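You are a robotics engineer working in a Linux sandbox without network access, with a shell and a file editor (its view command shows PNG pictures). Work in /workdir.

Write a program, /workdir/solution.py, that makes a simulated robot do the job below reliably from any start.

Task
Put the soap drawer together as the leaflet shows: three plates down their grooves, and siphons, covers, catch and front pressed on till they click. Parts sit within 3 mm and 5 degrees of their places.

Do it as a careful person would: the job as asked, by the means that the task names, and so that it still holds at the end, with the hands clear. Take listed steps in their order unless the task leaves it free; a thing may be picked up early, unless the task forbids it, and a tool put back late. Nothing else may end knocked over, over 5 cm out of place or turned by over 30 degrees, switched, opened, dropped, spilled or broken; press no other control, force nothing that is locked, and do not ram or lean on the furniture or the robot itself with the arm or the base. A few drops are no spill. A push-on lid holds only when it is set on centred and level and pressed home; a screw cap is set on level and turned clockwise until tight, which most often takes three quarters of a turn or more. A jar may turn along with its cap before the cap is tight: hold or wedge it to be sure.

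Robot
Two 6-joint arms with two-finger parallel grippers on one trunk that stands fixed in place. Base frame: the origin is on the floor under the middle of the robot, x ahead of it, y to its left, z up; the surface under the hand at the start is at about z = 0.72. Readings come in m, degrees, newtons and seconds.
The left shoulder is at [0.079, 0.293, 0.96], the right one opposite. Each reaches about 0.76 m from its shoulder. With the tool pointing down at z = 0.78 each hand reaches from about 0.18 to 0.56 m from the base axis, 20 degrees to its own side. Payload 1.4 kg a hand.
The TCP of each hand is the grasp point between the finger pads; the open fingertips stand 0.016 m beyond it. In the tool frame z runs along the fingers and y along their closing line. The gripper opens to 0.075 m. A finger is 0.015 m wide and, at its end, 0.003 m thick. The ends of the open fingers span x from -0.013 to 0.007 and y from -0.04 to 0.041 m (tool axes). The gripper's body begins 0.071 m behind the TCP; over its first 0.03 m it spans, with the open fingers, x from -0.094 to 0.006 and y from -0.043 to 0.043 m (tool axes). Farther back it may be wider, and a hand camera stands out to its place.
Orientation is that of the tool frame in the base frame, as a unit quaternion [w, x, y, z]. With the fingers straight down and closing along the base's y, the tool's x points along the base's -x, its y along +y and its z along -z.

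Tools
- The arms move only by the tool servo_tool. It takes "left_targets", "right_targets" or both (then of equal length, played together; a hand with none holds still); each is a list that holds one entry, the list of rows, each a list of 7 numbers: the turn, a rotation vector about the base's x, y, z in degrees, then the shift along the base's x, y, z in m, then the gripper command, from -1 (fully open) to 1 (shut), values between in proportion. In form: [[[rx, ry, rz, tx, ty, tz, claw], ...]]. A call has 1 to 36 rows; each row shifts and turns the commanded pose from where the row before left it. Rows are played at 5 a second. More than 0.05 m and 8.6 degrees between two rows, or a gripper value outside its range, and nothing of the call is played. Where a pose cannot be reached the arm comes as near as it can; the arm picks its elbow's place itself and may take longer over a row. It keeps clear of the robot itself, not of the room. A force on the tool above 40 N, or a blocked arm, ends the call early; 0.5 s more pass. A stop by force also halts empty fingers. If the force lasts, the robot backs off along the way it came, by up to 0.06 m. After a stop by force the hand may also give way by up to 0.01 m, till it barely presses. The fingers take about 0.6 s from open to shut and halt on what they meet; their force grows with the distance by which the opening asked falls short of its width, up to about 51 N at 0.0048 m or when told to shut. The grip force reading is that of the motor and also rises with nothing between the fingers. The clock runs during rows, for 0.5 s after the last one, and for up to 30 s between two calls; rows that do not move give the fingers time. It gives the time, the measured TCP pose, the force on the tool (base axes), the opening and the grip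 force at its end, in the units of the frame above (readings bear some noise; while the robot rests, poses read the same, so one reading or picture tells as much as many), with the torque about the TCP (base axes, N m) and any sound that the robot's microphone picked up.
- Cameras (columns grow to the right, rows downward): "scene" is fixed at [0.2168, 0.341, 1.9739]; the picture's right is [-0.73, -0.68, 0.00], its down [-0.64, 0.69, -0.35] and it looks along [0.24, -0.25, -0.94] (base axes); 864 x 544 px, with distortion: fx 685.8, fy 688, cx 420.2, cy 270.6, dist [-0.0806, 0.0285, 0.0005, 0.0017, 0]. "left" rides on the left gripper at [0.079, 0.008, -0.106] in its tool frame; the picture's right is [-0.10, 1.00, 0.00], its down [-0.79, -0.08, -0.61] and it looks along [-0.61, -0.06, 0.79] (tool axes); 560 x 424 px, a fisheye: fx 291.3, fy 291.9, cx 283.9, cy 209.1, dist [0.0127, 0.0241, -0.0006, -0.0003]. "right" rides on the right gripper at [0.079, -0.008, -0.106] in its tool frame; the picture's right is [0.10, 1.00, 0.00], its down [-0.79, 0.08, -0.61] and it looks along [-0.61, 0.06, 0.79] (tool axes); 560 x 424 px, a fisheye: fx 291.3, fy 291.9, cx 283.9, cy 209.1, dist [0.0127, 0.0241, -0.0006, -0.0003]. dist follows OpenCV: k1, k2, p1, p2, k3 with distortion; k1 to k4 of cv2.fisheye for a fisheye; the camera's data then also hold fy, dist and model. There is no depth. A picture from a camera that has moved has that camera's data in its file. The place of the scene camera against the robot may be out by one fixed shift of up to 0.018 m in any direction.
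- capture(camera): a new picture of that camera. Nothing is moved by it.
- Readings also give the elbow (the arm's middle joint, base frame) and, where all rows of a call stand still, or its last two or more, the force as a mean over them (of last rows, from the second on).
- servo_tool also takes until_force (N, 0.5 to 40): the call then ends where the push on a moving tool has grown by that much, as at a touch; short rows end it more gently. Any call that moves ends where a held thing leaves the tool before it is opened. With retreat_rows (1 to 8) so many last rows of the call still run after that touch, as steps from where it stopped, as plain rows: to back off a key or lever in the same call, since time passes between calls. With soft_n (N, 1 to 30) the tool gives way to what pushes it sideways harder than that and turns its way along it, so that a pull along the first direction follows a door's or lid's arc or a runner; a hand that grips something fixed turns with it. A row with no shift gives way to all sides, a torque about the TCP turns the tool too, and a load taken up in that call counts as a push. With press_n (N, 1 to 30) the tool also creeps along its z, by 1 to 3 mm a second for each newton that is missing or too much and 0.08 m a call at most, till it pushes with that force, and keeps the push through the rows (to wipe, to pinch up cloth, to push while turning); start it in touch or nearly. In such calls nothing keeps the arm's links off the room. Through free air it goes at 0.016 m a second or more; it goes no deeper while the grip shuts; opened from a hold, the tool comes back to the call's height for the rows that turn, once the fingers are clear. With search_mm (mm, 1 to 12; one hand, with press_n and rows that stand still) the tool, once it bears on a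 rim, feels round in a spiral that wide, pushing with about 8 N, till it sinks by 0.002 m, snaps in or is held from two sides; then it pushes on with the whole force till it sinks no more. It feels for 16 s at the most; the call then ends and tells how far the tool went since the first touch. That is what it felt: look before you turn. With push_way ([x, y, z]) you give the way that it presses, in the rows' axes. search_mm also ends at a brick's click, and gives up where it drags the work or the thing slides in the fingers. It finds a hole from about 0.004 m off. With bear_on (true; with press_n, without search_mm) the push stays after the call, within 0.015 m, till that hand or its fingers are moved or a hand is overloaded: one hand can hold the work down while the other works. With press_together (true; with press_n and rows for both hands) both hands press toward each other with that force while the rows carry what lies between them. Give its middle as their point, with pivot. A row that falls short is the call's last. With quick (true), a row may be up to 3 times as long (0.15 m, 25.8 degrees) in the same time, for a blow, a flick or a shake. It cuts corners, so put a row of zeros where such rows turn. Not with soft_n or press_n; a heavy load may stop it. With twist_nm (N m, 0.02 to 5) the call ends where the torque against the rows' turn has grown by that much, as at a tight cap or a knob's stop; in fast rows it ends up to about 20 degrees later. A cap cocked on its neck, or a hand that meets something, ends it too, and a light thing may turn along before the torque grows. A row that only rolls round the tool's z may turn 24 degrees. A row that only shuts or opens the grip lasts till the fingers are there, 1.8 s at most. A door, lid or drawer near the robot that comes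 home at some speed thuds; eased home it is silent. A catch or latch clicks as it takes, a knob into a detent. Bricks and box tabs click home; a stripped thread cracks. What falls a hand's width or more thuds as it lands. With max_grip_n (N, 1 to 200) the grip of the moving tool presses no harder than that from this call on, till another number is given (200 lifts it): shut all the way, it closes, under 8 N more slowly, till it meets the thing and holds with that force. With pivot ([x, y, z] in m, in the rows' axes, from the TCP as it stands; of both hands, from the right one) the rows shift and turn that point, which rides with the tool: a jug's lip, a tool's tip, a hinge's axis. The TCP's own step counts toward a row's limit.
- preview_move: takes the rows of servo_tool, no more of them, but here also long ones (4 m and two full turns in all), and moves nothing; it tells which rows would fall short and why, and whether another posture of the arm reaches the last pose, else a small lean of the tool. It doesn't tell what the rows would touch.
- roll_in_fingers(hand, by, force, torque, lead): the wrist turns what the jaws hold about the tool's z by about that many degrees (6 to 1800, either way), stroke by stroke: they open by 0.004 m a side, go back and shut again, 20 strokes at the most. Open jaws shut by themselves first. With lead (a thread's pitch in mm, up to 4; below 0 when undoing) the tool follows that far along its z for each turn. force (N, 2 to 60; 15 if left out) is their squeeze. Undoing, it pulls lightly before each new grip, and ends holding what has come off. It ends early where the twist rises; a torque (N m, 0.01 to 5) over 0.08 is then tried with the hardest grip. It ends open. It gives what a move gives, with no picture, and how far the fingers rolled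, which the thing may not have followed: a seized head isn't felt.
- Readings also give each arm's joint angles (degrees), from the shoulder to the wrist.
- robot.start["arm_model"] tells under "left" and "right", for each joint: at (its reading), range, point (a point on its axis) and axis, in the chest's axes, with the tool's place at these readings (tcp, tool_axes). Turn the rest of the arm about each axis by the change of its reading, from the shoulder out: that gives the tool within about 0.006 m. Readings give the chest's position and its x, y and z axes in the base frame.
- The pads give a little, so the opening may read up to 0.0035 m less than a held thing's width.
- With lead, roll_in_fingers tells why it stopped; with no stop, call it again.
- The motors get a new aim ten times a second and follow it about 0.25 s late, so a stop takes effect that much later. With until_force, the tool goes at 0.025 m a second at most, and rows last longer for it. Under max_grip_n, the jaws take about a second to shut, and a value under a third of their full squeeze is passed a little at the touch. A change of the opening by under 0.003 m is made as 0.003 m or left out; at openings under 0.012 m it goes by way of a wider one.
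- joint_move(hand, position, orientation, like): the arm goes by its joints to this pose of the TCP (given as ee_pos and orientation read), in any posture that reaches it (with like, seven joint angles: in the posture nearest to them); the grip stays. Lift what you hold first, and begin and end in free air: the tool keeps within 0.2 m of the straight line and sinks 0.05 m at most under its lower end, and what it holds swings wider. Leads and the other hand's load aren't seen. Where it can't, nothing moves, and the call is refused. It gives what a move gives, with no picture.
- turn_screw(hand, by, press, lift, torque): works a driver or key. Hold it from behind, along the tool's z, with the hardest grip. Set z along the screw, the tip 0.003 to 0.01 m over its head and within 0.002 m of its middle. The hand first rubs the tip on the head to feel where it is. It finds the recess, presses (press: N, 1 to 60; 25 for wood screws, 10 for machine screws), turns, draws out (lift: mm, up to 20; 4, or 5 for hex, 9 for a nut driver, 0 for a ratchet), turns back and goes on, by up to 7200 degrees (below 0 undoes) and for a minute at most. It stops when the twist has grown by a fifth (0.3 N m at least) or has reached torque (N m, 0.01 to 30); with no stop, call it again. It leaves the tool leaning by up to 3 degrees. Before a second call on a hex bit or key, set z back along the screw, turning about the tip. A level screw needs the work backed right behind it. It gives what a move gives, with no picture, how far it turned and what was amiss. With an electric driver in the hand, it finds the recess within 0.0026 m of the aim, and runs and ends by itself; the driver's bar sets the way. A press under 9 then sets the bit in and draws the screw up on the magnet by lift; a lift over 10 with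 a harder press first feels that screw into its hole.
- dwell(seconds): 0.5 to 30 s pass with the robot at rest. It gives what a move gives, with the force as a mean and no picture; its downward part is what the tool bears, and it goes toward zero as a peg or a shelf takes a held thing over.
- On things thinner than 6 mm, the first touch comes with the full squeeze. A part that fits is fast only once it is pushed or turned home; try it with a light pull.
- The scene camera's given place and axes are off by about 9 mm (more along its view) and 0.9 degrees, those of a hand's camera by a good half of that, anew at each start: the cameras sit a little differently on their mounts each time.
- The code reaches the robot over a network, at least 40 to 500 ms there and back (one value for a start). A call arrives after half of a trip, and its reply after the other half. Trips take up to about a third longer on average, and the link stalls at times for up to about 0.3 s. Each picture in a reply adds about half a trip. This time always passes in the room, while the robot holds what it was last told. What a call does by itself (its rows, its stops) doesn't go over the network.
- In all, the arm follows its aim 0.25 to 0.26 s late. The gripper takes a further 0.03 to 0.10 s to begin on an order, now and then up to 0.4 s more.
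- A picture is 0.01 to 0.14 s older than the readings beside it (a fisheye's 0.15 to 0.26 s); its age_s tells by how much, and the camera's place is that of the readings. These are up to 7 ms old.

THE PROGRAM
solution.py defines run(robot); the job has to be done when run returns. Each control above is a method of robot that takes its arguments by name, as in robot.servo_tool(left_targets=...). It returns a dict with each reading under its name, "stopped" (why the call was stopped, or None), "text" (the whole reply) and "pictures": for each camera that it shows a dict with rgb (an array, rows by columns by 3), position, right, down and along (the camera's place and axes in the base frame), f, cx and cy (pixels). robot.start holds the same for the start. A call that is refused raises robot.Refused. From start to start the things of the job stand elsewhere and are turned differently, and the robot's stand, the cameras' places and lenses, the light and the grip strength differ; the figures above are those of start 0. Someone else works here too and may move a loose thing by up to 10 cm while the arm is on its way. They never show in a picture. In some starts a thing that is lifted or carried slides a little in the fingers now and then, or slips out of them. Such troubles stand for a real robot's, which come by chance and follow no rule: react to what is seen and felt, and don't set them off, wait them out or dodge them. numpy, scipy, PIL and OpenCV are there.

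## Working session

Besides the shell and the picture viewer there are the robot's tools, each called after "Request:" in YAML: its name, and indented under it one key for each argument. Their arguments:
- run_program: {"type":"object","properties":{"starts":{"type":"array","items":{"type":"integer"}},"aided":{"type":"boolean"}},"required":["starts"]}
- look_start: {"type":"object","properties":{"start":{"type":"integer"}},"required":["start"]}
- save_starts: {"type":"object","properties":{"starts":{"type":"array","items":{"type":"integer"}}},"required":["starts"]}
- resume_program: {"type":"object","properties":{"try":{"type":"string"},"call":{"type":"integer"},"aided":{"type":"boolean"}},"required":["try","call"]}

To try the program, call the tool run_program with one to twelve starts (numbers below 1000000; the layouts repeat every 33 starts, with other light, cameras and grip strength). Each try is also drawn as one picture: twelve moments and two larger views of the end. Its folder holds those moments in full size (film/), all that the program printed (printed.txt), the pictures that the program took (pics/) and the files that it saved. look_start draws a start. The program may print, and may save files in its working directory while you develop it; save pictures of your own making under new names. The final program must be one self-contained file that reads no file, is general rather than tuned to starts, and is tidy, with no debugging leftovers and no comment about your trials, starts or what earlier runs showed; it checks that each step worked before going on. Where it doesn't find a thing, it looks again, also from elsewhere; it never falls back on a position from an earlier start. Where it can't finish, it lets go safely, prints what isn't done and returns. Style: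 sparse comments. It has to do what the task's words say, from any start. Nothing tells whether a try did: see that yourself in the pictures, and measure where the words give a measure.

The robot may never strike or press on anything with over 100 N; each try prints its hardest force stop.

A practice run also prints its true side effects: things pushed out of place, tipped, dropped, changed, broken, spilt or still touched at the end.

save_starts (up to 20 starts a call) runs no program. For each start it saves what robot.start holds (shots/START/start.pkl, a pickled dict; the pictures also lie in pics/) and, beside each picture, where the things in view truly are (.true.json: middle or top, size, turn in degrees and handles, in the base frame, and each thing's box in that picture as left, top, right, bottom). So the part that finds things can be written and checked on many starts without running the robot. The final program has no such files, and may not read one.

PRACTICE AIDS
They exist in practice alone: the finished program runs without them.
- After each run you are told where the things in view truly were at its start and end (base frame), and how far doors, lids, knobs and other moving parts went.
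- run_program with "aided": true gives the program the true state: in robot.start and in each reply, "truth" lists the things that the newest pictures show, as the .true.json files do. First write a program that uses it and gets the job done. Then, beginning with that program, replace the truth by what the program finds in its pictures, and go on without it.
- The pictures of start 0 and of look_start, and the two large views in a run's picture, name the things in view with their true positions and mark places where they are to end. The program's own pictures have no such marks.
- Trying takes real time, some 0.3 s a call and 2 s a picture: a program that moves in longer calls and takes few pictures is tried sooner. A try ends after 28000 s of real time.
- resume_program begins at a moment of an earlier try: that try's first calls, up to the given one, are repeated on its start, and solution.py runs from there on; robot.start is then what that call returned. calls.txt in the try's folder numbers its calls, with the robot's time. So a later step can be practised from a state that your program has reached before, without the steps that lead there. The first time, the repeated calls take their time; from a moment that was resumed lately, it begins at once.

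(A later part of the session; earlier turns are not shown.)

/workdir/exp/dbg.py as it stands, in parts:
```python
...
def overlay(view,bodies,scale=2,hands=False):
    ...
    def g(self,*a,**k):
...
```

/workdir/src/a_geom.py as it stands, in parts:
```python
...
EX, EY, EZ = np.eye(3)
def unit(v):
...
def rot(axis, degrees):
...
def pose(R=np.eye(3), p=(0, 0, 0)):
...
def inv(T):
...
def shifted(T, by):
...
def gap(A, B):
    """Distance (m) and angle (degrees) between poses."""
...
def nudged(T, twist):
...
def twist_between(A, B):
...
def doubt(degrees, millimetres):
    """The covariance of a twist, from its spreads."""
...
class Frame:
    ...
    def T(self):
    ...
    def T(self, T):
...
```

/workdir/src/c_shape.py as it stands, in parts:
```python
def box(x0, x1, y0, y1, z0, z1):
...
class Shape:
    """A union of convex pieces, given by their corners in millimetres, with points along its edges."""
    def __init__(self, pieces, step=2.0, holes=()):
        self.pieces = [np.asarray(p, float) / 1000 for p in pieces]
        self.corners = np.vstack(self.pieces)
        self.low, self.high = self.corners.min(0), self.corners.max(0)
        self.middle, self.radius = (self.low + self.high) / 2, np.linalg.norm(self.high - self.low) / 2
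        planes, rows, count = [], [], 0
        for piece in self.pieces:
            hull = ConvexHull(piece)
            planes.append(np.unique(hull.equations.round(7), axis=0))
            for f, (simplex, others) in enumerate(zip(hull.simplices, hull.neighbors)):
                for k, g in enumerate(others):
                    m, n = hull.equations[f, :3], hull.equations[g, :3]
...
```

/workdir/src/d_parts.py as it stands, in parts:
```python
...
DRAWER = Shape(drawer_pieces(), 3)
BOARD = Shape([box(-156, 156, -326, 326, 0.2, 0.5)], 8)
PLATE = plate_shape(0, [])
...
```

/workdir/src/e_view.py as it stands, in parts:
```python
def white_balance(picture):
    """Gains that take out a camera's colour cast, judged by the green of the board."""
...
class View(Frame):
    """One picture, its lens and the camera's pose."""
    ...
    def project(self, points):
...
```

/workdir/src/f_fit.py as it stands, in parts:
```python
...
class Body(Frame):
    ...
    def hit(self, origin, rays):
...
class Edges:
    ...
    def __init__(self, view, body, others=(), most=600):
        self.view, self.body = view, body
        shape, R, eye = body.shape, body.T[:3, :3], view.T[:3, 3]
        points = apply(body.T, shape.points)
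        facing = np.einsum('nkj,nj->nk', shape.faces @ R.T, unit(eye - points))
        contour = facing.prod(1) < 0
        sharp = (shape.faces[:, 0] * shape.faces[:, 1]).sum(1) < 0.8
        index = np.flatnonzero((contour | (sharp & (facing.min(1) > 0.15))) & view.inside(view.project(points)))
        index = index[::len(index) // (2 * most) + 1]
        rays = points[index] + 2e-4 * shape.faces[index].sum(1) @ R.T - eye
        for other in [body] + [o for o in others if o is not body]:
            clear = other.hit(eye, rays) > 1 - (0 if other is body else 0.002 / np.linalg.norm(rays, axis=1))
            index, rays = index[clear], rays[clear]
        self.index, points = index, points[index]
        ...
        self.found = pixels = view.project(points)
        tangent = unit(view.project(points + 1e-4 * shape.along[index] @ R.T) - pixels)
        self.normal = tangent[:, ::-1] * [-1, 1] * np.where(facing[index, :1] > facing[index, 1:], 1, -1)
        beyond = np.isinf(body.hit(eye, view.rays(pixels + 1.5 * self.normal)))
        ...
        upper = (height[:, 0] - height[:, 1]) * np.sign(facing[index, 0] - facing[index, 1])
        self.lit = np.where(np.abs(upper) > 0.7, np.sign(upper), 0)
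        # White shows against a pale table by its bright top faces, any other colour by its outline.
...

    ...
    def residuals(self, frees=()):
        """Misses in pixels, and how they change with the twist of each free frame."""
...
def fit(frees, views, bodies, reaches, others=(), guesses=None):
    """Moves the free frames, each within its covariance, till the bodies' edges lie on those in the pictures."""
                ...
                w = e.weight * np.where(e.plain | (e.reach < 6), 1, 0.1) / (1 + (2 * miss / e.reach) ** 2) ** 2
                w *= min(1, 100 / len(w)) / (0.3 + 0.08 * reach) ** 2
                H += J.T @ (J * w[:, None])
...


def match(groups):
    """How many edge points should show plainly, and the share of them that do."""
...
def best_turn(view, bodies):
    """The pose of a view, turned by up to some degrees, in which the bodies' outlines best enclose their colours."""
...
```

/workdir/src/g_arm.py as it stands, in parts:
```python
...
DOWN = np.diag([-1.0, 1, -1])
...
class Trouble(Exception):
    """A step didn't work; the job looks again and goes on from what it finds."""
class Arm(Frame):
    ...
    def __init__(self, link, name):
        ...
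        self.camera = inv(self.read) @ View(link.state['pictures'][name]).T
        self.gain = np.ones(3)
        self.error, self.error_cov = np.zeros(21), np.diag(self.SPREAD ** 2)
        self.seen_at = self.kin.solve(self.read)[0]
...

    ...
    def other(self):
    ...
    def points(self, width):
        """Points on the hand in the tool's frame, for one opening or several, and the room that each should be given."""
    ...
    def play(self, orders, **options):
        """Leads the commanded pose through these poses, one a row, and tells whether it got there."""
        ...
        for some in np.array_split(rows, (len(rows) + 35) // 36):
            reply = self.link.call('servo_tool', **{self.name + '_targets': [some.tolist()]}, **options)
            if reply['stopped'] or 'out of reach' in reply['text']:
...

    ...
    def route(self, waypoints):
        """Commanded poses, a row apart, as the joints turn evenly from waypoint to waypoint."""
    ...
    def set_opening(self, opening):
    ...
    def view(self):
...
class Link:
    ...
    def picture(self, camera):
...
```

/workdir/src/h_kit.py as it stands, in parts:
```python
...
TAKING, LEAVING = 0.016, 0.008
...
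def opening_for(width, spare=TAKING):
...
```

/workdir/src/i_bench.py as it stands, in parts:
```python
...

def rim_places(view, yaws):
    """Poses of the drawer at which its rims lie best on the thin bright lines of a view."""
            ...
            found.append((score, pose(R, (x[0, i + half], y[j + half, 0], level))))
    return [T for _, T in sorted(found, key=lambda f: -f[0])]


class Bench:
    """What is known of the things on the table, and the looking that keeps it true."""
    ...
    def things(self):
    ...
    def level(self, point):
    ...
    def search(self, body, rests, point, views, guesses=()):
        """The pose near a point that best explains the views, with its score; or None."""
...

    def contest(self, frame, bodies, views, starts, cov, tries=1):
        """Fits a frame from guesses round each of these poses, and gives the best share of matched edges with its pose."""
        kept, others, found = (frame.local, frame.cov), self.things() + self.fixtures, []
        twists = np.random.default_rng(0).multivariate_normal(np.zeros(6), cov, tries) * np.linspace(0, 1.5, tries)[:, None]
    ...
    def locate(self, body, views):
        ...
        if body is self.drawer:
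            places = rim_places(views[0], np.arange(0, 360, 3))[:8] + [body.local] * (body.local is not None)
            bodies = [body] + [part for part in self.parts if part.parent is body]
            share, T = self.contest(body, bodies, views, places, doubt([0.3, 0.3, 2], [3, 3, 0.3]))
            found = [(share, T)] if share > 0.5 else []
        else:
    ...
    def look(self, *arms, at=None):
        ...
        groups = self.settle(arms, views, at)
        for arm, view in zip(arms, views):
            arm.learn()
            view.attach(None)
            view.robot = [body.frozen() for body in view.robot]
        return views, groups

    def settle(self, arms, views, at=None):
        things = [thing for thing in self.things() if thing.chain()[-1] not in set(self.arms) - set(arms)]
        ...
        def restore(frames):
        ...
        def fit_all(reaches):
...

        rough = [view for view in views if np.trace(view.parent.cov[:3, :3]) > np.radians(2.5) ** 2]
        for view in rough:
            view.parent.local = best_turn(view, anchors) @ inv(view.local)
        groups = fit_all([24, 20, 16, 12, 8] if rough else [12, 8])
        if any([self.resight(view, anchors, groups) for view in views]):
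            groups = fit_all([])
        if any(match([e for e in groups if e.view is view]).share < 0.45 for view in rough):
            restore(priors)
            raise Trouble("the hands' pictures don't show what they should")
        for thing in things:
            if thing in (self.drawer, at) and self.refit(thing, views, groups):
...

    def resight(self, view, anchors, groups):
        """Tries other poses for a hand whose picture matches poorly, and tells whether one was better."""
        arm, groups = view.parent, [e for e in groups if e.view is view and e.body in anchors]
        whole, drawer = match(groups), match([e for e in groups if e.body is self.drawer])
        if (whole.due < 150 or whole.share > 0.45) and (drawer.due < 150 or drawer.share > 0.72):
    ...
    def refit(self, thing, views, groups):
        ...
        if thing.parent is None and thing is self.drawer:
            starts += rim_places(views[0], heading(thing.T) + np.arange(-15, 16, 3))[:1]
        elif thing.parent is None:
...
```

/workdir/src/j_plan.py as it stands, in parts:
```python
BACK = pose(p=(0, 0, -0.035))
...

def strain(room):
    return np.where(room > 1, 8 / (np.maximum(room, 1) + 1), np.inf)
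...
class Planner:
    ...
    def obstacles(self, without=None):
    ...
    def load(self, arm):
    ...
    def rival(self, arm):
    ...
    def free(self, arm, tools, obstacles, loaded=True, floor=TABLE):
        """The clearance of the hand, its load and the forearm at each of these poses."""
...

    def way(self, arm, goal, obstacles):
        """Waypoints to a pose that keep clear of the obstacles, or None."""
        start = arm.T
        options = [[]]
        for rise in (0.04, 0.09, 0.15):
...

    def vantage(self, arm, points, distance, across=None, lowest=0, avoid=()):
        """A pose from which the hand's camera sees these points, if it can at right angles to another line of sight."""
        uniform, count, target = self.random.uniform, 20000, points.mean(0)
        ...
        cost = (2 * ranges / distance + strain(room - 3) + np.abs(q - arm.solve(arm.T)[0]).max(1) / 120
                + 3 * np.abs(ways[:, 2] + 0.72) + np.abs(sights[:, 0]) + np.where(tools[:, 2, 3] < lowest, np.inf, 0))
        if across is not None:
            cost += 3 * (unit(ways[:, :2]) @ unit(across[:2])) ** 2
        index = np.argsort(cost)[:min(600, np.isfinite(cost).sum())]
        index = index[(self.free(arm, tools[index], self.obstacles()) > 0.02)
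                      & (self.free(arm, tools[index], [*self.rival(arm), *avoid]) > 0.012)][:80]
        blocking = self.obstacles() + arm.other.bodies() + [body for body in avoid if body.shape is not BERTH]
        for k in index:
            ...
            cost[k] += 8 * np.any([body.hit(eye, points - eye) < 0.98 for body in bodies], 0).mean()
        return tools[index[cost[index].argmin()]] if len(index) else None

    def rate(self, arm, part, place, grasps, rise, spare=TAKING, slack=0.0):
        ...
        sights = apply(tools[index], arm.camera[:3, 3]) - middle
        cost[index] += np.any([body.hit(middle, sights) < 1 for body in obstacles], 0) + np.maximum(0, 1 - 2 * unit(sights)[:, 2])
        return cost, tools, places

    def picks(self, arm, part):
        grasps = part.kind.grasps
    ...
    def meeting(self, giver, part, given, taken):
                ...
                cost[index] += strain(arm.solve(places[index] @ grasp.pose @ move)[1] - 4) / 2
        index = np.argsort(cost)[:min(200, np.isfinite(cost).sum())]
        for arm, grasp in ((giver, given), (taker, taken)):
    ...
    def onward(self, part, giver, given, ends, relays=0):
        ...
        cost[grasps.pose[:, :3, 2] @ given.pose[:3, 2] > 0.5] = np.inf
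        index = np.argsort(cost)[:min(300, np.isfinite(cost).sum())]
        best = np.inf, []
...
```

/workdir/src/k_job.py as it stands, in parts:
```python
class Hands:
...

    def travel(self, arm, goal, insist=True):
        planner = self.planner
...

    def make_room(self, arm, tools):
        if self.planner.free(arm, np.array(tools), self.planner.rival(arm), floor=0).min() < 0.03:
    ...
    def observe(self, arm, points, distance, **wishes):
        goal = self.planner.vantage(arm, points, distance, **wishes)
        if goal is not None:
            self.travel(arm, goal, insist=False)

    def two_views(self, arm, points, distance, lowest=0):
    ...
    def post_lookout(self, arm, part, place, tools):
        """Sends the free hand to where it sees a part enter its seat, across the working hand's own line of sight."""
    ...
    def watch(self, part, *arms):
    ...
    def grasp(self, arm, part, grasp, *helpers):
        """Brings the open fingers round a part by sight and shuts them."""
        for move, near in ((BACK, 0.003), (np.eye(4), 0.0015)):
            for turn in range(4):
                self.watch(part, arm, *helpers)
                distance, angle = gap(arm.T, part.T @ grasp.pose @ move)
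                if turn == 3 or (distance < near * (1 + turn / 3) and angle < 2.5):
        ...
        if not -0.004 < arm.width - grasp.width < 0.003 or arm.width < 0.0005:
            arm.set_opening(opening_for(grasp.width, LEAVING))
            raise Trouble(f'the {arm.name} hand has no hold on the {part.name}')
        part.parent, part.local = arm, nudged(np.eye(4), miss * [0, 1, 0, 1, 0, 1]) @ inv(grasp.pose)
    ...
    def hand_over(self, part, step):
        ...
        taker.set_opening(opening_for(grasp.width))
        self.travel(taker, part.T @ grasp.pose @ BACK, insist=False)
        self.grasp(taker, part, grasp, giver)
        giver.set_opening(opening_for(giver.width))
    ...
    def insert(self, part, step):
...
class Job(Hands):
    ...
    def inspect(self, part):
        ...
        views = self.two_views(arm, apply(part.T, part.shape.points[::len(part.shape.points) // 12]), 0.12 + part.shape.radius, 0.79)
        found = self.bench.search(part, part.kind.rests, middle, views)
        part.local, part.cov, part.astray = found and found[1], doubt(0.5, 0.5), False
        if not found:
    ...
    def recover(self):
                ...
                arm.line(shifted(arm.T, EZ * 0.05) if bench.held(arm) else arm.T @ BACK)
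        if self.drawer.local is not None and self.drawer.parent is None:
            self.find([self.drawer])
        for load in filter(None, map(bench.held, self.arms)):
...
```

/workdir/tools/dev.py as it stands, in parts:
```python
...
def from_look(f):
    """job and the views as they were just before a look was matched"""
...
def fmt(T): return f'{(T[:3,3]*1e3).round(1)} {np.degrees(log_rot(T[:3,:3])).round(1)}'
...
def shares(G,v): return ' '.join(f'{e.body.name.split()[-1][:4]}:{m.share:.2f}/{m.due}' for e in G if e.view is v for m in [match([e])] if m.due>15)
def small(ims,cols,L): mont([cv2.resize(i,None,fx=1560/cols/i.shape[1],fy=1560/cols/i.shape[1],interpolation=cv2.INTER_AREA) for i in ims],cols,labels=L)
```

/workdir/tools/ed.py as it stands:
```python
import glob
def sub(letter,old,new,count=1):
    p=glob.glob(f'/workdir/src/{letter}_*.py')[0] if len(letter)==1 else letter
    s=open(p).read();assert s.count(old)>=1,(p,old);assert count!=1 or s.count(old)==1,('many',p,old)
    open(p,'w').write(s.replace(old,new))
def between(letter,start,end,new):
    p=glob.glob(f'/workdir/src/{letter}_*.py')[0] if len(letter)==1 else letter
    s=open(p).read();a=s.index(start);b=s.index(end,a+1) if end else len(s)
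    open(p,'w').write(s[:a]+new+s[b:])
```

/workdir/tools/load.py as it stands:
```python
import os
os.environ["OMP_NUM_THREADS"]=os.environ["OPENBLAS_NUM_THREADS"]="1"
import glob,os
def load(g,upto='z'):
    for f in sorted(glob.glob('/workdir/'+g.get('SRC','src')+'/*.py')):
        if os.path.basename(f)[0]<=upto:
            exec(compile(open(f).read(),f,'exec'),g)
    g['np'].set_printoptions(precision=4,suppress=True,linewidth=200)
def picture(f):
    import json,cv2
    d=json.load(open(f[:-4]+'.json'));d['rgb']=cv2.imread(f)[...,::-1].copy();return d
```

View /workdir/tmp/a.png

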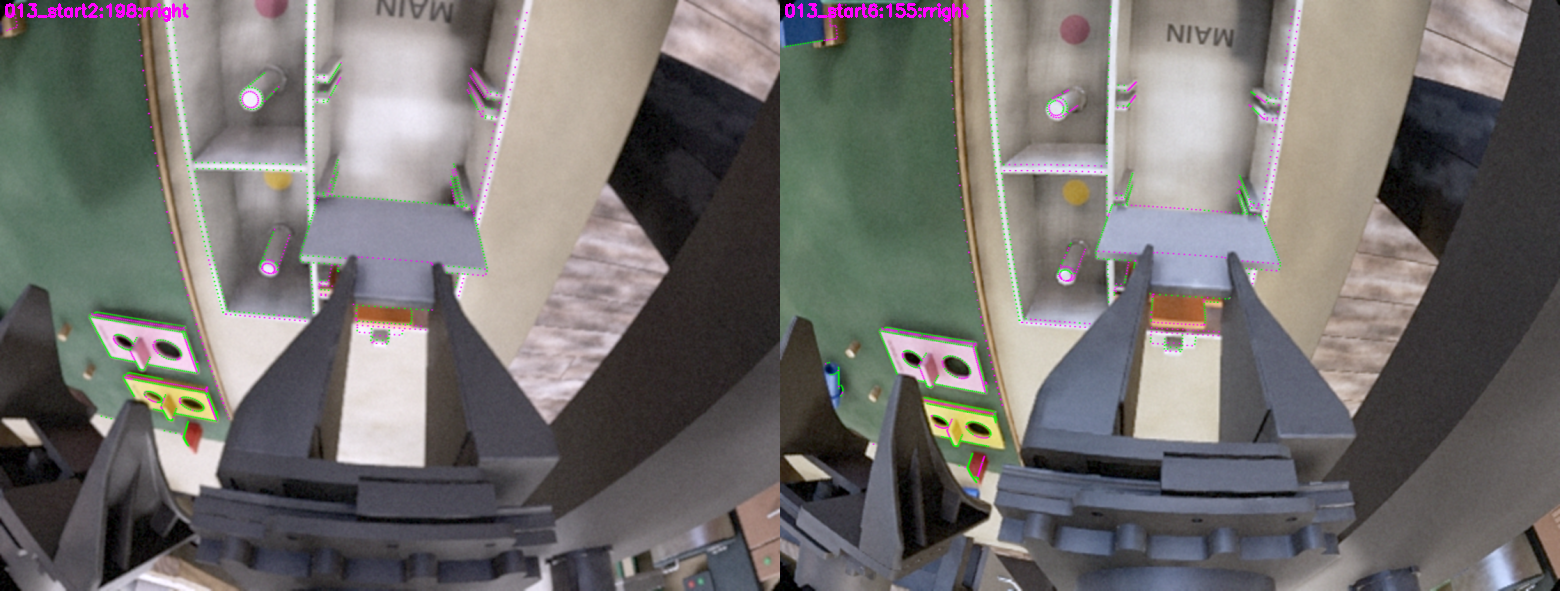

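```bash
cd /workdir; python3 - <<'E'
import sys;sys.path.insert(0,'tools')
from ed import *
sub('c',"        self.corners = np.vstack(self.pieces)\n","        self.corners, self.step = np.vstack(self.pieces), step / 1000\n")
sub('f',"""        tangent = unit(view.project(points + 1e-4 * shape.along[index] @ R.T) - pixels)
        self.normal = tangent[:, ::-1] *""","""        tangent = (view.project(points + 1e-4 * shape.along[index] @ R.T) - pixels) * shape.step / 1e-4
        self.length = np.linalg.norm(tangent, axis=1) * stride
        self.normal = unit(tangent)[:, ::-1] *""")
sub('f',"        index = index[::len(index) // (2 * most) + 1]\n","        stride = len(index) // (2 * most) + 1\n        index = index[::stride]\n")
sub('f',"w *= min(1, 100 / len(w)) / (0.3 + 0.08 * reach) ** 2","w *= np.minimum(e.length / 8, 1) / (0.3 + 0.08 * reach) ** 2")
sub('f',"self.lit = np.where(np.abs(upper) > 0.7, np.sign(upper), 0)","self.lit = np.where(np.abs(upper) > 0.7, np.sign(upper), 0) * (shape is not BOARD)")
E
cd tools; cat > t1.py <<'E'
from dev import *
fs=sorted(glob.glob('/workdir/runs/013_start[124569]/ov/0[01]*.pkl'))[::5];R={}
for f in fs:
    job,arms,V=from_look(f);B=job.bench;B.settle(arms,V);st=[(x.local) for x in [*arms,B.drawer]]
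    for z0,z1,e in ((.2,.5,0),(-.3,.5,0),(-.8,.5,0),(-1.3,.5,0),(-.8,0,0),(-.8,.5,.4),(-.3,.5,.4),(-.8,0,.4),(-.3,.5,.8)):
        B.board.shape=BOARD=Shape([box(-156-e,156+e,-326-e,326+e,z0,z1)],8)
        for x,s in zip([*arms,B.drawer],st): x.local=s;x.cov=doubt(1,3) if x in arms else doubt([.01,.01,1],[2,2,.1])
        G=fit([*arms,B.drawer],V,[B.board,B.drawer,*B.fixtures],[4,3,2],B.things())
        m=match([g for g in G if g.body is B.board]);R.setdefault((z0,z1,e),[]).append((m.share,match(G).share))
for k,r in R.items(): print(k,np.mean(r,0).round(3))
E
time OMP_NUM_THREADS=1 python3 t1.py
```

```text
Traceback (most recent call last):
  File "/workdir/tools/t1.py", line 4, in <module>
    job,arms,V=from_look(f);B=job.bench;B.settle(arms,V);st=[(x.local) for x in [*arms,B.drawer]]
                                        ~~~~~~~~^^^^^^^^
  File "/workdir/src/i_bench.py", line 236, in settle
    raise Trouble("the hands' pictures don't show what they should")
dev.Trouble: the hands' pictures don't show what they should

real	0m40.594s
user	0m39.989s
sys	0m0.531s
```

```bash
cd /workdir/tools; cat > t2.py <<'E'
from dev import *
for f in sorted(glob.glob('/workdir/runs/01[13]_start*/ov/00[0-4]*.pkl')):
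    job,arms,V=from_look(f);B=job.bench;a=arms[0];b=a.T;sd=np.degrees(np.sqrt(np.trace(a.cov[:3,:3])))
    if sd<1.8: continue
    try: G=B.settle(arms,V);print(f[14:],a.name,round(sd,1),(twist_between(b,a.T)*[57,57,57,1e3,1e3,1e3]).round(0),round(match(G).share,2))
    except Trouble: print(f,a.name,round(sd,1),'TROUBLE')
E
sed -i 's/B=job.bench;B.settle(arms,V);st=/B=job.bench\n    if int(f[-8:-4])<45: continue\n    B.settle(arms,V);st=/' t1.py; export OMP_NUM_THREADS=1; python3 t2.py > /tmp/o1 & python3 t1.py; wait; cat /tmp/o1
```

```text
(0.2, 0.5, 0) [0.558 0.797]
(-0.3, 0.5, 0) [0.554 0.797]
(-0.8, 0.5, 0) [0.551 0.796]
(-1.3, 0.5, 0) [0.546 0.795]
(-0.8, 0, 0) [0.556 0.797]
(-0.8, 0.5, 0.4) [0.554 0.796]
(-0.3, 0.5, 0.4) [0.557 0.797]
(-0.8, 0, 0.4) [0.552 0.797]
(-0.3, 0.5, 0.8) [0.562 0.796]
011_start0/ov/0021.pkl left 7.5 [  2.  -1.   1.   8. -32.  -1.] 0.83
011_start0/ov/0032.pkl right 7.5 [ -1.  -1.   0.   9. -36.  -0.] 0.79
011_start3/ov/0021.pkl left 7.5 [ 1.  5.  3.  5.  9. -6.] 0.73
011_start3/ov/0032.pkl right 7.5 [ 5.  0. -2. -2. -0. 10.] 0.79
013_start1/ov/0021.pkl left 7.5 [ 0. -0. -3.  4. 21. -1.] 0.78
013_start1/ov/0032.pkl right 7.5 [ 1.  1. -0.  4. 10.  1.] 0.86
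013_start10/ov/0021.pkl left 7.5 [  0.   1.  -3. -11.  -1.  -3.] 0.78
013_start10/ov/0027.pkl left 2.0 [ 1.  1.  1.  1. -1. -6.] 0.84
013_start10/ov/0033.pkl right 7.5 [  2.  -6.   2. -15.   0.  17.] 0.81
013_start2/ov/0021.pkl left 7.5 [  5.   2.  -1.   5.  12. -12.] 0.79
013_start2/ov/0032.pkl right 7.5 [ -1.   5.  -3.   8.  -5. -12.] 0.84
013_start4/ov/0021.pkl left 7.5 [ 1.  1. -2. 18. -5. -1.] 0.8
013_start4/ov/0032.pkl right 7.5 [  2.   0.  -2.  16. -15.   4.] 0.83
013_start5/ov/0021.pkl left 7.5 [ 1. -1.  2. -8. -0.  2.] 0.8
013_start5/ov/0032.pkl right 7.5 [-1. -0. -0. -8. -7. -3.] 0.77
013_start6/ov/0021.pkl left 7.5 [ -1.   2.   2.  11. -16.   0.] 0.85
/workdir/runs/013_start6/ov/0032.pkl right 7.5 TROUBLE
013_start9/ov/0021.pkl left 7.5 [ -1.   1.   1.   2. -20.   1.] 0.76
013_start9/ov/0032.pkl right 7.5 [ -1.  -1.   2.   2. -29.   1.] 0.77
```

```bash
cd /workdir/tools; cat > t1.py <<'E'
from dev import *
fs=sorted(glob.glob('/workdir/runs/013_start[1249]/ov/0[0123]*.pkl'))[::5];R={}
for f in fs:
    if int(f[-8:-4])<45: continue
    job,arms,V=from_look(f);B=job.bench;G=B.settle(arms,V)
    for e in G:
        if e.body is B.board:
            e.search(4);m,J=e.residuals([B.board]);P=BOARD.points[e.index]
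            for name,sel,ax in (('near',P[:,0]<-.1559,3),('far',P[:,0]>.1559,3),('left',P[:,1]>.3259,4),('right',P[:,1]<-.3259,4)):
                for low in (0,1):
                    s=sel&e.outline&((P[:,2]<.0003)==low)
                    if s.sum()>5: R.setdefault((name,low),[]).append((np.median(e.weight[s]),np.median(m[s]),np.median(-m[s]/J[s,ax])*1e3,s.sum()))
for k,r in sorted(R.items()): print(k,len(r),np.percentile(r,[20,50,80],axis=0).T.round(2).tolist())
E
export OMP_NUM_THREADS=1; python3 t1.py & python3 - <<'E'
from dev import *
job,arms,V=from_look('/workdir/runs/013_start6/ov/0032.pkl');B=job.bench;v=V[0];a=arms[0];ims=[];A=[B.board,*B.fixtures,B.drawer];st=a.local,a.cov
ims.append(overlay(v,A));g=best_turn(v,A)@inv(v.local);a.local=g;ims.append(overlay(v,A));a.local=st[0]
G=fit([a,B.drawer],V,A,[24,20,16,12,8,5,3,2],guesses={a:g});ims.append(overlay(v,A));ims.append(cv2.imread('/workdir/runs/013_start6/ov/0032_right.jpg'));print(shares(G,v))
small(ims,2,['prior','turn','fit','old'])
E
wait
```

```text
boar:0.47/157 peg:0.00/47 peg:0.85/47 rack:0.28/116 rack:0.15/117 draw:0.28/385
('far', 0) 66 [[0.54, 0.9, 0.95], [0.0, 0.08, 0.33], [-1.4, -0.29, -0.02], [15.0, 34.0, 51.0]]
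('left', 0) 38 [[0.32, 0.56, 0.74], [0.02, 0.12, 0.31], [-1.72, -0.46, -0.07], [14.8, 22.0, 30.6]]
('left', 1) 7 [[0.56, 0.63, 0.82], [-0.02, 0.02, 0.07], [-0.15, -0.04, 0.03], [39.0, 39.0, 39.0]]
('near', 0) 19 [[0.76, 0.89, 0.93], [-0.07, -0.02, 0.08], [-0.06, -0.02, 0.07], [31.2, 35.0, 39.0]]
('near', 1) 80 [[0.24, 0.67, 0.83], [-0.18, 0.05, 1.0], [-0.16, 0.05, 1.36], [17.0, 34.5, 46.2]]
('right', 0) 37 [[0.3, 0.94, 0.96], [-0.04, 0.09, 0.43], [-0.04, 0.33, 2.36], [17.0, 24.0, 29.8]]
('right', 1) 5 [[0.3, 0.34, 0.63], [-0.15, -0.05, 0.2], [-0.31, -0.08, 0.39], [36.8, 39.0, 39.0]]
```

View /workdir/tmp/a.png

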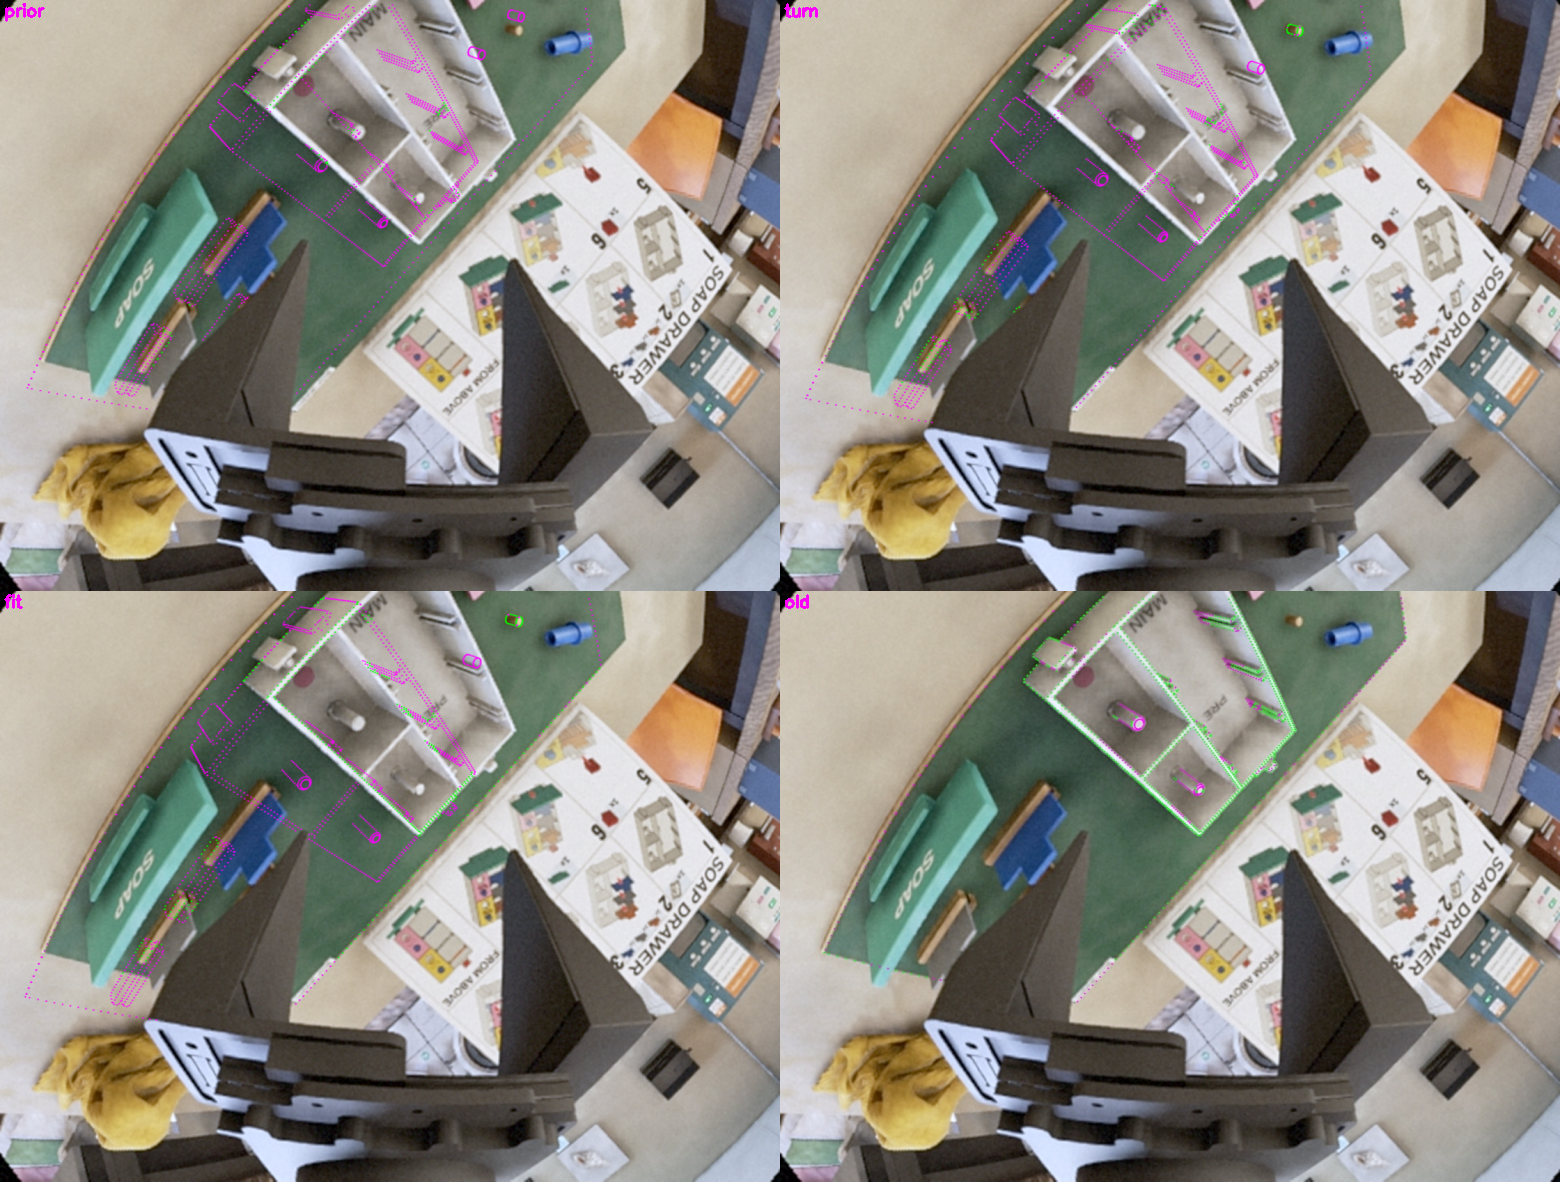

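```bash
cd /workdir; python3 - <<'E'
import sys;sys.path.insert(0,'tools')
from ed import *
sub('d',"326, 0.2, 0.5)","326, -0.3, 0.5)")
sub('i',"""        rough = [view for view in views if np.trace(view.parent.cov[:3, :3]) > np.radians(2.5) ** 2]
        for view in rough:
            view.parent.local = best_turn(view, anchors) @ inv(view.local)
        groups = fit_all([24, 20, 16, 12, 8] if rough else [12, 8])
        if any([self.resight(view, anchors, groups) for view in views]):
            groups = fit_all([])
        if any(match([e for e in groups if e.view is view]).share < 0.45 for view in rough):
            restore(priors)
            raise Trouble("the hands' pictures don't show what they should")
""","""        for arm, view in zip(arms, views):
            if np.trace(arm.cov[:3, :3]) > np.radians(4) ** 2:
                self.first_sight(arm, view, anchors)
        groups = fit_all([12, 8])
        if any([self.resight(arm, view, anchors, groups) for arm, view in zip(arms, views)]):
            groups = fit_all([])
""")
sub('i','''    def resight(self, view, anchors, groups):
        """Tries other poses for a hand whose picture matches poorly, and tells whether one was better."""
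        arm, groups = view.parent, [e for e in groups if e.view is view and e.body in anchors]
''','''    def first_sight(self, arm, view, anchors):
        """Finds a hand that may be some centimetres and degrees from where it is read."""
        read, starts = arm.T, []
        for shift in 0.03 * np.array([0 * EX, EX, -EX, EY, -EY]):
            arm.local = shifted(read, shift)
            starts.append(best_turn(view, [self.board, self.drawer]) @ inv(view.local))
        share, T = self.contest(arm, anchors, [view], starts, doubt(4, 25))
        arm.local = T if share > 0.5 else read
        if arm.local is read:
            raise Trouble(f"the {arm.name} hand's picture doesn't show what it should")

    def resight(self, arm, view, anchors, groups):
        """Tries other poses for a hand whose picture matches poorly, and tells whether one was better."""
        groups = [e for e in groups if e.view is view and e.body in anchors]
''')
E
cd tools; cat > t2.py <<'E'
from dev import *
rng=np.random.default_rng(0)
for f in sorted(glob.glob('/workdir/runs/01[13]_start*/ov/00[0-4]*.pkl')):
    out=[]
    for k in range(3):
        job,arms,V=from_look(f);B=job.bench;a=arms[0];sd=np.degrees(np.sqrt(np.trace(a.cov[:3,:3])))
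        if sd<4: break
        if k: a.local=nudged(good,rng.normal(0,1,6)*[.06,.06,.06,.018,.022,.012])
        t=time.time()
        try: G=B.settle(arms,V);out.append(round(match(G).share,2))
        except Trouble: out.append('TROUBLE')
        if not k: good=a.T
    if out: print(f[14:],*out,round(time.time()-t,1))
E
cat > t3.py <<'E'
"""drawer finder on scene pictures of runs"""
from dev import *
for d in sorted(glob.glob('/workdir/runs/013_start*')):
    pk=sorted(glob.glob(d+'/ov/*.pkl'))
    if not pk: continue
    for f in sorted(glob.glob(d+'/pics/*_scene.png'))[1:5]:
        n=int(f.split('/')[-1].split('_')[0]);p=min(pk,key=lambda x:abs(int(x[-8:-4])-n+3))
        job,arms,V=from_look(p);B=job.bench;D=pickle.load(open(p,'rb'));pic=picture(f);v=View(pic,white_balance(pic));v.local=D['scene']
        B.drawer.local=pose(p=(0,0,0));t=time.time();pl=rim_places(v,np.arange(0,360,3))
        bodies=[B.drawer]+[x for x in B.parts if x.parent is B.drawer];cov=doubt([0.3, 0.3, 2], [3, 3, 0.3])
        s,T=B.contest(B.drawer,bodies,[v],pl[:8],cov)
        wrong=[P for P in pl if gap(P,T)[0]>.02 or gap(P,T)[1]>20];k=[i for i,P in enumerate(pl) if P is wrong[0]][0]
        print(f[18:],round(s,2),fmt(T),'first wrong',k,round(B.contest(B.drawer,bodies,[v],wrong[:5],cov)[0],2),round(time.time()-t,1))
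E
export OMP_NUM_THREADS=1; python3 t2.py > /tmp/o1 & python3 t3.py; wait; cat /tmp/o1
```

```text
start1/pics/020_scene.png 0.98 [539.9 -35.  727.9] [0.1 0.3 0.1] first wrong 2 0.72 0.6
start1/pics/268_scene.png 0.99 [313.9  -2.5 720. ] [ 0.   0.1 92. ] first wrong 4 0.45 0.9
start1/pics/278_scene.png 0.99 [313.9  -2.5 720. ] [ 0.   0.1 92. ] first wrong 4 0.45 1.0
start1/pics/348_scene.png 0.97 [313.9  -2.  720. ] [ 0.   0.1 91.9] first wrong 4 0.41 1.1
start10/pics/021_scene.png 0.99 [526.7  44.4 727.9] [0.  0.2 1.1] first wrong 4 0.73 0.6
start10/pics/265_scene.png 0.82 [303.9   7.3 719.9] [ 0.1  0.1 84.8] first wrong 4 0.41 1.0
start10/pics/297_scene.png 0.82 [303.9   7.3 719.9] [ 0.1  0.1 84.9] first wrong 4 0.4 1.0
start10/pics/307_scene.png 0.82 [303.9   7.3 719.9] [ 0.1  0.1 84.8] first wrong 4 0.4 1.1
start2/pics/021_scene.png 0.96 [540.1  55.3 720.5] [ 0.1 -0.2 -0. ] first wrong 2 0.52 0.6
start2/pics/144_scene.png 0.89 [300.6  -3.3 720. ] [-0.   0.1 92.2] first wrong 2 0.45 0.9
start2/pics/517_scene.png 0.86 [302.   -2.3 720. ] [ 0.  0. 93.] first wrong 2 0.33 1.3
start4/pics/021_scene.png 0.99 [556.5  -5.5 720.2] [ 0.2 -0.2 -0.2] first wrong 2 0.77 0.6
start4/pics/319_scene.png 0.87 [314.9  -5.  719.9] [ 0.1  0.  92.9] first wrong 2 0.46 1.2
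start4/pics/412_scene.png 0.88 [315.   -4.9 719.9] [ 0.2 -0.  92.9] first wrong 2 0.4 1.3
start4/pics/413_scene.png 0.88 [314.9  -5.  719.9] [ 0.2 -0.  92.9] first wrong 2 0.4 1.3
start5/pics/022_scene.png 0.96 [527.6  46.8 720.3] [0.2 0.1 0.1] first wrong 2 0.72 0.6
start5/pics/262_scene.png 0.88 [312.2  -0.8 720.1] [ 0.1  0.  91.9] first wrong 4 0.47 1.0
start5/pics/289_scene.png 0.88 [312.5   1.2 727.8] [ 0.2 -0.1 91.9] first wrong 4 0.46 0.9
start5/pics/297_scene.png 0.88 [312.5   1.2 727.8] [ 0.2 -0.2 91.9] first wrong 4 0.47 0.9
start6/pics/021_scene.png 0.99 [546.6  27.3 720.2] [ 0.3 -0.3 -0.7] first wrong 4 0.5 0.6
start6/pics/138_scene.png 0.95 [307.7  -3.1 719.9] [-0.2 -0.2 92.4] first wrong 2 0.65 0.9
start6/pics/309_scene.png 0.91 [307.8  -3.3 719.9] [-0.3 -0.1 92.5] first wrong 2 0.56 1.1
start6/pics/323_scene.png 0.9 [307.8  -3.3 719.9] [-0.3 -0.1 92.4] first wrong 2 0.56 1.0
start9/pics/022_scene.png 0.99 [586.7 -74.3 727.8] [-0.2  0.3  0.4] first wrong 4 0.73 0.5
start9/pics/659_scene.png 0.25 [334.4   4.  727.9] [-0.2 -0.  86.4] first wrong 1 0.07 1.5
start9/pics/664_scene.png 0.26 [334.4   4.  727.9] [-0.2 -0.  86.4] first wrong 0 0.05 1.5
011_start0/ov/0021.pkl 0.83 0.83 0.83 1.4
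011_start0/ov/0032.pkl 0.79 0.78 0.78 1.2
011_start3/ov/0021.pkl 0.73 0.73 0.73 1.2
011_start3/ov/0032.pkl 0.78 0.78 0.78 1.3
013_start1/ov/0021.pkl 0.78 0.78 0.78 1.2
013_start1/ov/0032.pkl 0.87 0.87 0.87 1.2
013_start10/ov/0021.pkl 0.77 0.77 0.77 1.4
013_start10/ov/0033.pkl 0.8 0.8 0.81 1.4
013_start2/ov/0021.pkl 0.79 0.79 0.79 1.2
013_start2/ov/0032.pkl 0.84 0.84 0.84 1.3
013_start4/ov/0021.pkl 0.8 0.8 0.8 1.2
013_start4/ov/0032.pkl 0.83 0.83 0.83 1.3
013_start5/ov/0021.pkl 0.81 0.81 0.81 1.2
013_start5/ov/0032.pkl 0.77 0.77 0.77 1.4
013_start6/ov/0021.pkl 0.85 0.85 0.85 1.3
013_start6/ov/0032.pkl 0.77 0.77 0.77 1.2
013_start9/ov/0021.pkl 0.76 TROUBLE 0.77 1.4
013_start9/ov/0032.pkl 0.77 0.76 0.77 1.2
```

```bash
cd /workdir; python3 - <<'E'
import sys;sys.path.insert(0,'tools')
from ed import *
sub('i',"""            places = rim_places(views[0], np.arange(0, 360, 3))[:8] + [body.local] * (body.local is not None)
""","""            places = self.rim_places(views[0], np.arange(0, 360, 3))[:6] + [body.local] * (body.local is not None)
""")
sub('i',"found = [(share, T)] if share > 0.5 else []","found = [(share, T)] if share > 0.65 else []")
sub('i',"starts += rim_places(","starts += self.rim_places(")
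s=open('src/i_bench.py').read();a=s.index('def rim_places');b=s.index('class Bench:');fn=s[a:b].rstrip('\n');s=s[:a]+s[b:]
fn='\n'.join('    '+l for l in fn.replace('rim_places(view','rim_places(self, view').replace("key=lambda f: -f[0])]","key=lambda f: -f[0]) if T[2, 3] == self.level(T[:3, 3])]").split('\n'))
s=s.replace("    def contest(",fn+"\n\n    def contest(");open('src/i_bench.py','w').write(s)
sub('j',"""        index = np.argsort(cost)[:min(600, np.isfinite(cost).sum())]
        index = index[(self.free(arm, tools[index], self.obstacles()) > 0.02)
                      & (self.free(arm, tools[index], [*self.rival(arm), *avoid]) > 0.012)][:80]
""","""        index = []
        for some in np.array_split(cheapest(cost, count), 20):
            if len(some) and len(index) < 80:
                index += list(some[(self.free(arm, tools[some], self.obstacles()) > 0.02)
                                   & (self.free(arm, tools[some], [*self.rival(arm), *avoid]) > 0.012)])[:80]
""")
sub('j',"index = np.argsort(cost)[:min(200, np.isfinite(cost).sum())]","index = cheapest(cost, 200)")
sub('j',"index = np.argsort(cost)[:min(300, np.isfinite(cost).sum())]","index = cheapest(cost, 300)")
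sub('j',"def strain(room):","def cheapest(cost, most):\n    return np.argsort(cost)[:min(most, np.isfinite(cost).sum())]\n\n\ndef strain(room):")
sub('j',"""        cost[index] += np.any([body.hit(middle, sights) < 1 for body in obstacles], 0) + np.maximum(0, 1 - 2 * unit(sights)[:, 2])
""","""        cost[index] += np.any([body.hit(middle, sights) < 1 for body in obstacles], 0) + np.maximum(0, 1 - 2 * unit(sights)[:, 2])
        shown = np.abs(unit(sights) @ place[:3, :3]) @ unit(1 / (part.shape.high - part.shape.low))
        cost[index] += 8 * np.maximum(0, 0.6 - shown)
""")
E
cd tools; cat > t1.py <<'E'
from dev import *
for r,n,w,an in (('013_start4',367,'front siphon',0),('013_start9',603,'catch',1),('013_start1',94,'comb',1),('013_start1',271,'gate',1),('013_start9',194,'gate',1)):
    job,arms,V=from_look(f'/workdir/runs/{r}/ov/{n:04d}.pkl');B=job.bench;p=[x for x in job.parts if w in x.name][0];arm=arms[0]
    def travel(a,goal,insist=True):
        P=job.planner;print('   goal',fmt(goal),'way',P.way(a,goal,P.obstacles()+P.rival(a)) is not None)
    job.travel=travel;t=time.time();print(r,n,arm.name,fmt(arm.T),arm.T[:3,2].round(2),arm.T[:3,0].round(2))
    job.post_lookout(arm,p,p.T,[arm.T,arm.T@BACK]);print('  ',time.time()-t)
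E
python3 t1.py
```

```text
013_start4 367 left [351.2 -22.4 816.6] [115.6 122.5 -14.8] [ 0.02 -0.26 -0.97] [-0.06  0.97 -0.26]
   goal [ 495.9 -115.2  827.8] [-111.6  -98.8  -20.5] way True
   1.3826055526733398
013_start9 603 right [312.5 104.2 824.4] [-117.4  125.1    9.6] [ 0.03  0.18 -0.98] [-0.06 -0.98 -0.18]
   goal [341.5 232.5 798.6] [  28.5 -142.6   37. ] way True
   2.1378514766693115
013_start1 94 right [280.   66.  835.6] [-127.4  120.8    8.4] [-0.02  0.12 -0.99] [ 0.05 -0.99 -0.12]
   goal [248.9 193.4 806.8] [  59.4 -111.4   30.2] way True
   1.007660150527954
013_start1 271 right [284.4 -35.2 834.5] [-125.8  121.6    6.9] [ 0.    0.12 -0.99] [ 0.03 -0.99 -0.12]
   goal [421.3 -34.4 865.9] [107.8  72.1 -76.7] way True
   0.7261128425598145
013_start9 194 right [303.3 -31.5 833.4] [-120.5  126.8    7.2] [ 0.01  0.12 -0.99] [-0.05 -0.99 -0.12]
   goal [ 110.9 -123.5  969.5] [145.6 -17.3  62.7] way False
   1.2805206775665283
```

```bash
cd /workdir; python3 - <<'E'
import sys;sys.path.insert(0,'tools')
from ed import *
sub('j','''    def vantage(self, arm, points, distance, across=None, lowest=0, avoid=()):
        """A pose from which the hand's camera sees these points, if it can at right angles to another line of sight."""''','''    def vantages(self, arm, points, distance, across=None, lowest=0, avoid=()):
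        """Poses from which the hand's camera sees these points, if it can at right angles to another line of sight."""''')
sub('j',"        return tools[index[cost[index].argmin()]] if len(index) else None\n","        return tools[index][cheapest(cost[index], 4)]\n")
sub('j',"np.where(tools[:, 2, 3] < lowest, np.inf, 0))","np.where((tools[:, :3, 3] < [0.2, -1, lowest]).any(1), np.inf, 0))")
sub('k',"""        goal = self.planner.vantage(arm, points, distance, **wishes)
        if goal is not None:
            self.travel(arm, goal, insist=False)
""","""        for goal in self.planner.vantages(arm, points, distance, **wishes):
            if self.go(arm, goal):
                break
""")
between('k',"    def travel(self, arm, goal, insist=True):","    def make_room(",'''    def go(self, arm, goal):
        """Moves a hand through free air, and tells whether there was a way."""
        way = self.planner.way(arm, goal)
        if way is not None and not arm.play(arm.route(way)):
            raise Trouble(f'the {arm.name} arm was stopped on its way')
        return way is not None

    def travel(self, arm, goal):
        if not (self.go(arm, goal) or (self.go(arm.other, arm.other.home) and self.go(arm, goal))):
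            raise Trouble(f'the {arm.name} hand has no clear way')

    def rest(self, arm):
        if gap(arm.T, arm.home)[0] > 0.05:
            self.travel(arm, arm.home)

''')
sub('k',"""        self.travel(taker, part.T @ grasp.pose @ BACK, insist=False)
""","""        if not self.go(taker, part.T @ grasp.pose @ BACK):
            raise Trouble(f'the {taker.name} hand has no clear way to the {part.name}')
""")
sub('g',"        self.gain = np.ones(3)\n","        self.home = pose(rot(EZ, 50 * self.side) @ DOWN, (0.22, 0.54 * self.side, 0.94))\n        self.gain = np.ones(3)\n")
sub('j','''    def way(self, arm, goal, obstacles):
        """Waypoints to a pose that keep clear of the obstacles, or None."""
        start = arm.T
''','''    def way(self, arm, goal):
        """Waypoints to a pose that keep clear of everything, or None."""
        start, obstacles = arm.T, self.obstacles() + self.rival(arm)
''')
sub('k',"""        for move, near in ((BACK, 0.003), (np.eye(4), 0.0015)):
            for turn in range(4):
                self.watch(part, arm, *helpers)
""","""        planned = part.middle
        for move, near in ((BACK, 0.003), (np.eye(4), 0.0015)):
            for turn in range(4):
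                self.watch(part, arm, *helpers)
                if np.linalg.norm(part.middle - planned) > 0.012:
                    raise Trouble(f'the {part.name} has moved')
""")
sub('k',"""            arm.set_opening(opening_for(grasp.width, LEAVING))
            raise""","""            arm.set_opening(opening_for(max(arm.width, grasp.width), LEAVING))
            raise""")
sub('k',"""        found = self.bench.search(part, part.kind.rests, middle, views)
""","""        found = self.bench.search(part, part.kind.rests, middle, views, [part.T])
""")
sub('k',"""        if self.drawer.local is not None and self.drawer.parent is None:
""","""        if self.drawer.astray and self.drawer.parent is None:
""")
E
grep -n "nudge\|def grasp" src/k_job.py | head -30; for s in 1 2 9; do grep -E "sink False|> press|heard|push" runs/013_start$s/log.txt | sed 's/|[0-9]*\]/]/; s/  */ /g; s/servo_tool//; s/\[ *-0\. -0\. /[/' | tr '\n' ' ' | sed 's/\[[0-9]*\] push//g' | sed 's/\[[0-9]*\] > /\n/g'; echo; done
```

```text
62:    def grasp(self, arm, part, grasp, *helpers):
73:                arm.nudge(part.T @ grasp.pose @ move, 0.85)
75:                arm.nudge(part.T @ grasp.pose, step=0.007)
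81:        part.parent, part.local = arm, nudged(np.eye(4), miss * [0, 1, 0, 1, 0, 1]) @ inv(grasp.pose)
91:        arm.nudge(shifted(arm.T, EZ * (0.065 if inside else 0.03)), step=0.007)
99:        arm.nudge(arm.T @ BACK, step=0.007)
107:        arm.nudge(shifted(place, EZ * 0.006) @ inv(part.local))
123:        giver.nudge(giver.T @ BACK @ BACK, step=0.01)
146:            arm.nudge(self.seat(part, shift) @ inv(part.local), 1 if above > 0.008 else 0.6)
152:            arm.nudge(self.seat(part, aim + EZ * height) @ inv(part.local))

press right orange lint comb [156] sink False [168] sink False [196] sink False 
press right grey divider 
press right blue liquid gate 
press_anew back siphon 
press left back siphon  [-5.] F[-2.8 2. 7.9]   [-10.] F[-0.8 1.1 14.6]  [374]  ['heard: snap']  [-15.] F[ 0.8 -1.1 19.8]  
press_anew front siphon 
press right front siphon  [-5.] F[-0.2 -0.2 9. ]  [477]  ['heard: snap']  [-10.] F[-1.7 -0.5 10.4]  
press left yellow cover [535]  ['heard: snap']  [-5.] F[-0.3 -0.2 11.4]  
press left pink cover  [-5.] F[ 1.9 -1.9 11.2]  [587]  ['heard: snap']  [-10.] F[ 2.7 -2.9 17.1]  
press_anew red catch 
press right red catch  [-5.] F[ 1.9 3.6 11.5]  [665]  ['heard: snap']  [-10.] F[-1.2 -2.2 14.4]  
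press right teal front [734]  ['heard: snap']  [-5.] F[-2. -0.6 6.4]  

press right orange lint comb [170] sink False 
press right grey divider 
press right blue liquid gate 
press_anew back siphon 
press left back siphon  [-5.] F[-1.6 0.5 8. ]   [-10.] F[-2. -0.4 12.2]  [333]  ['heard: snap']  [-15.] F[-1. 0.7 16.5]  
press_anew front siphon 
press right front siphon  [-5.] F[-1. -1.8 7.3]   [-10.] F[ 1.6 0.9 15.3]  [440]  ['heard: snap']  [-15.] F[-0.9 -0.1 18.8]  [516] sink False 
press left yellow cover  [-5.] F[-1.5 0.8 11.2]  [538]  ['heard: snap']  [-10.] F[ 4.3 -2. 19.3]  
press left pink cover  [-5.] F[ 2.1 -2.7 12.4]  [590]  ['heard: snap']  [-10.] F[ 1.4 -1.9 17. ]  
press left red catch  [-5.] F[-0.5 0.8 10.8]  [642]  ['heard: snap']  [-10.] F[ 2.2 -1.4 16.2]  
press_anew teal front 
press right teal front  [-5.] F[-0.7 -0.1 7. ]  [717]  ['heard: snap']  [-10.] F[-1.7 -0.9 10.2]  

press right orange lint comb 
press right grey divider 
press right blue liquid gate 
press_anew back siphon 
press left back siphon  [-5.] F[-0.3 0.3 5.5]   [-10.] F[ 2.1 -1.2 12.5]   [-15.] F[-0.7 1.3 19.8]  [314]  ['heard: snap']  [-20.] F[-0.8 1. 25. ]  [363] sink False [387] sink False 
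press_anew front siphon 
press right front siphon  [-5.] F[1.4 0. 8.3]  [438]  ['heard: snap']  [-10.] F[ 1. -0.4 15.4]  
press left yellow cover  [-5.] F[-2.8 1.6 12.2]  [486]  ['heard: snap']  [-10.] F[ 3.2 -2. 16.5]  
press left pink cover  [-5.] F[-3. 3.5 7.7]   [-10.] F[-1.4 1.2 18. ]  [546]  ['heard: snap']  [-15.] F[ 1. -2.2 21.2]  
press right red catch  [-5.] F[-0.8 -2.6 5.6]  [700]  ['heard: snap']  [-10.] F[-1.5 -3.4 14.4]  
press right teal front  [-5.] F[1.1 1.5 7.8]  [767]  ['heard: snap']  [-10.] F[-3.2 -1.6 11.9]  
```

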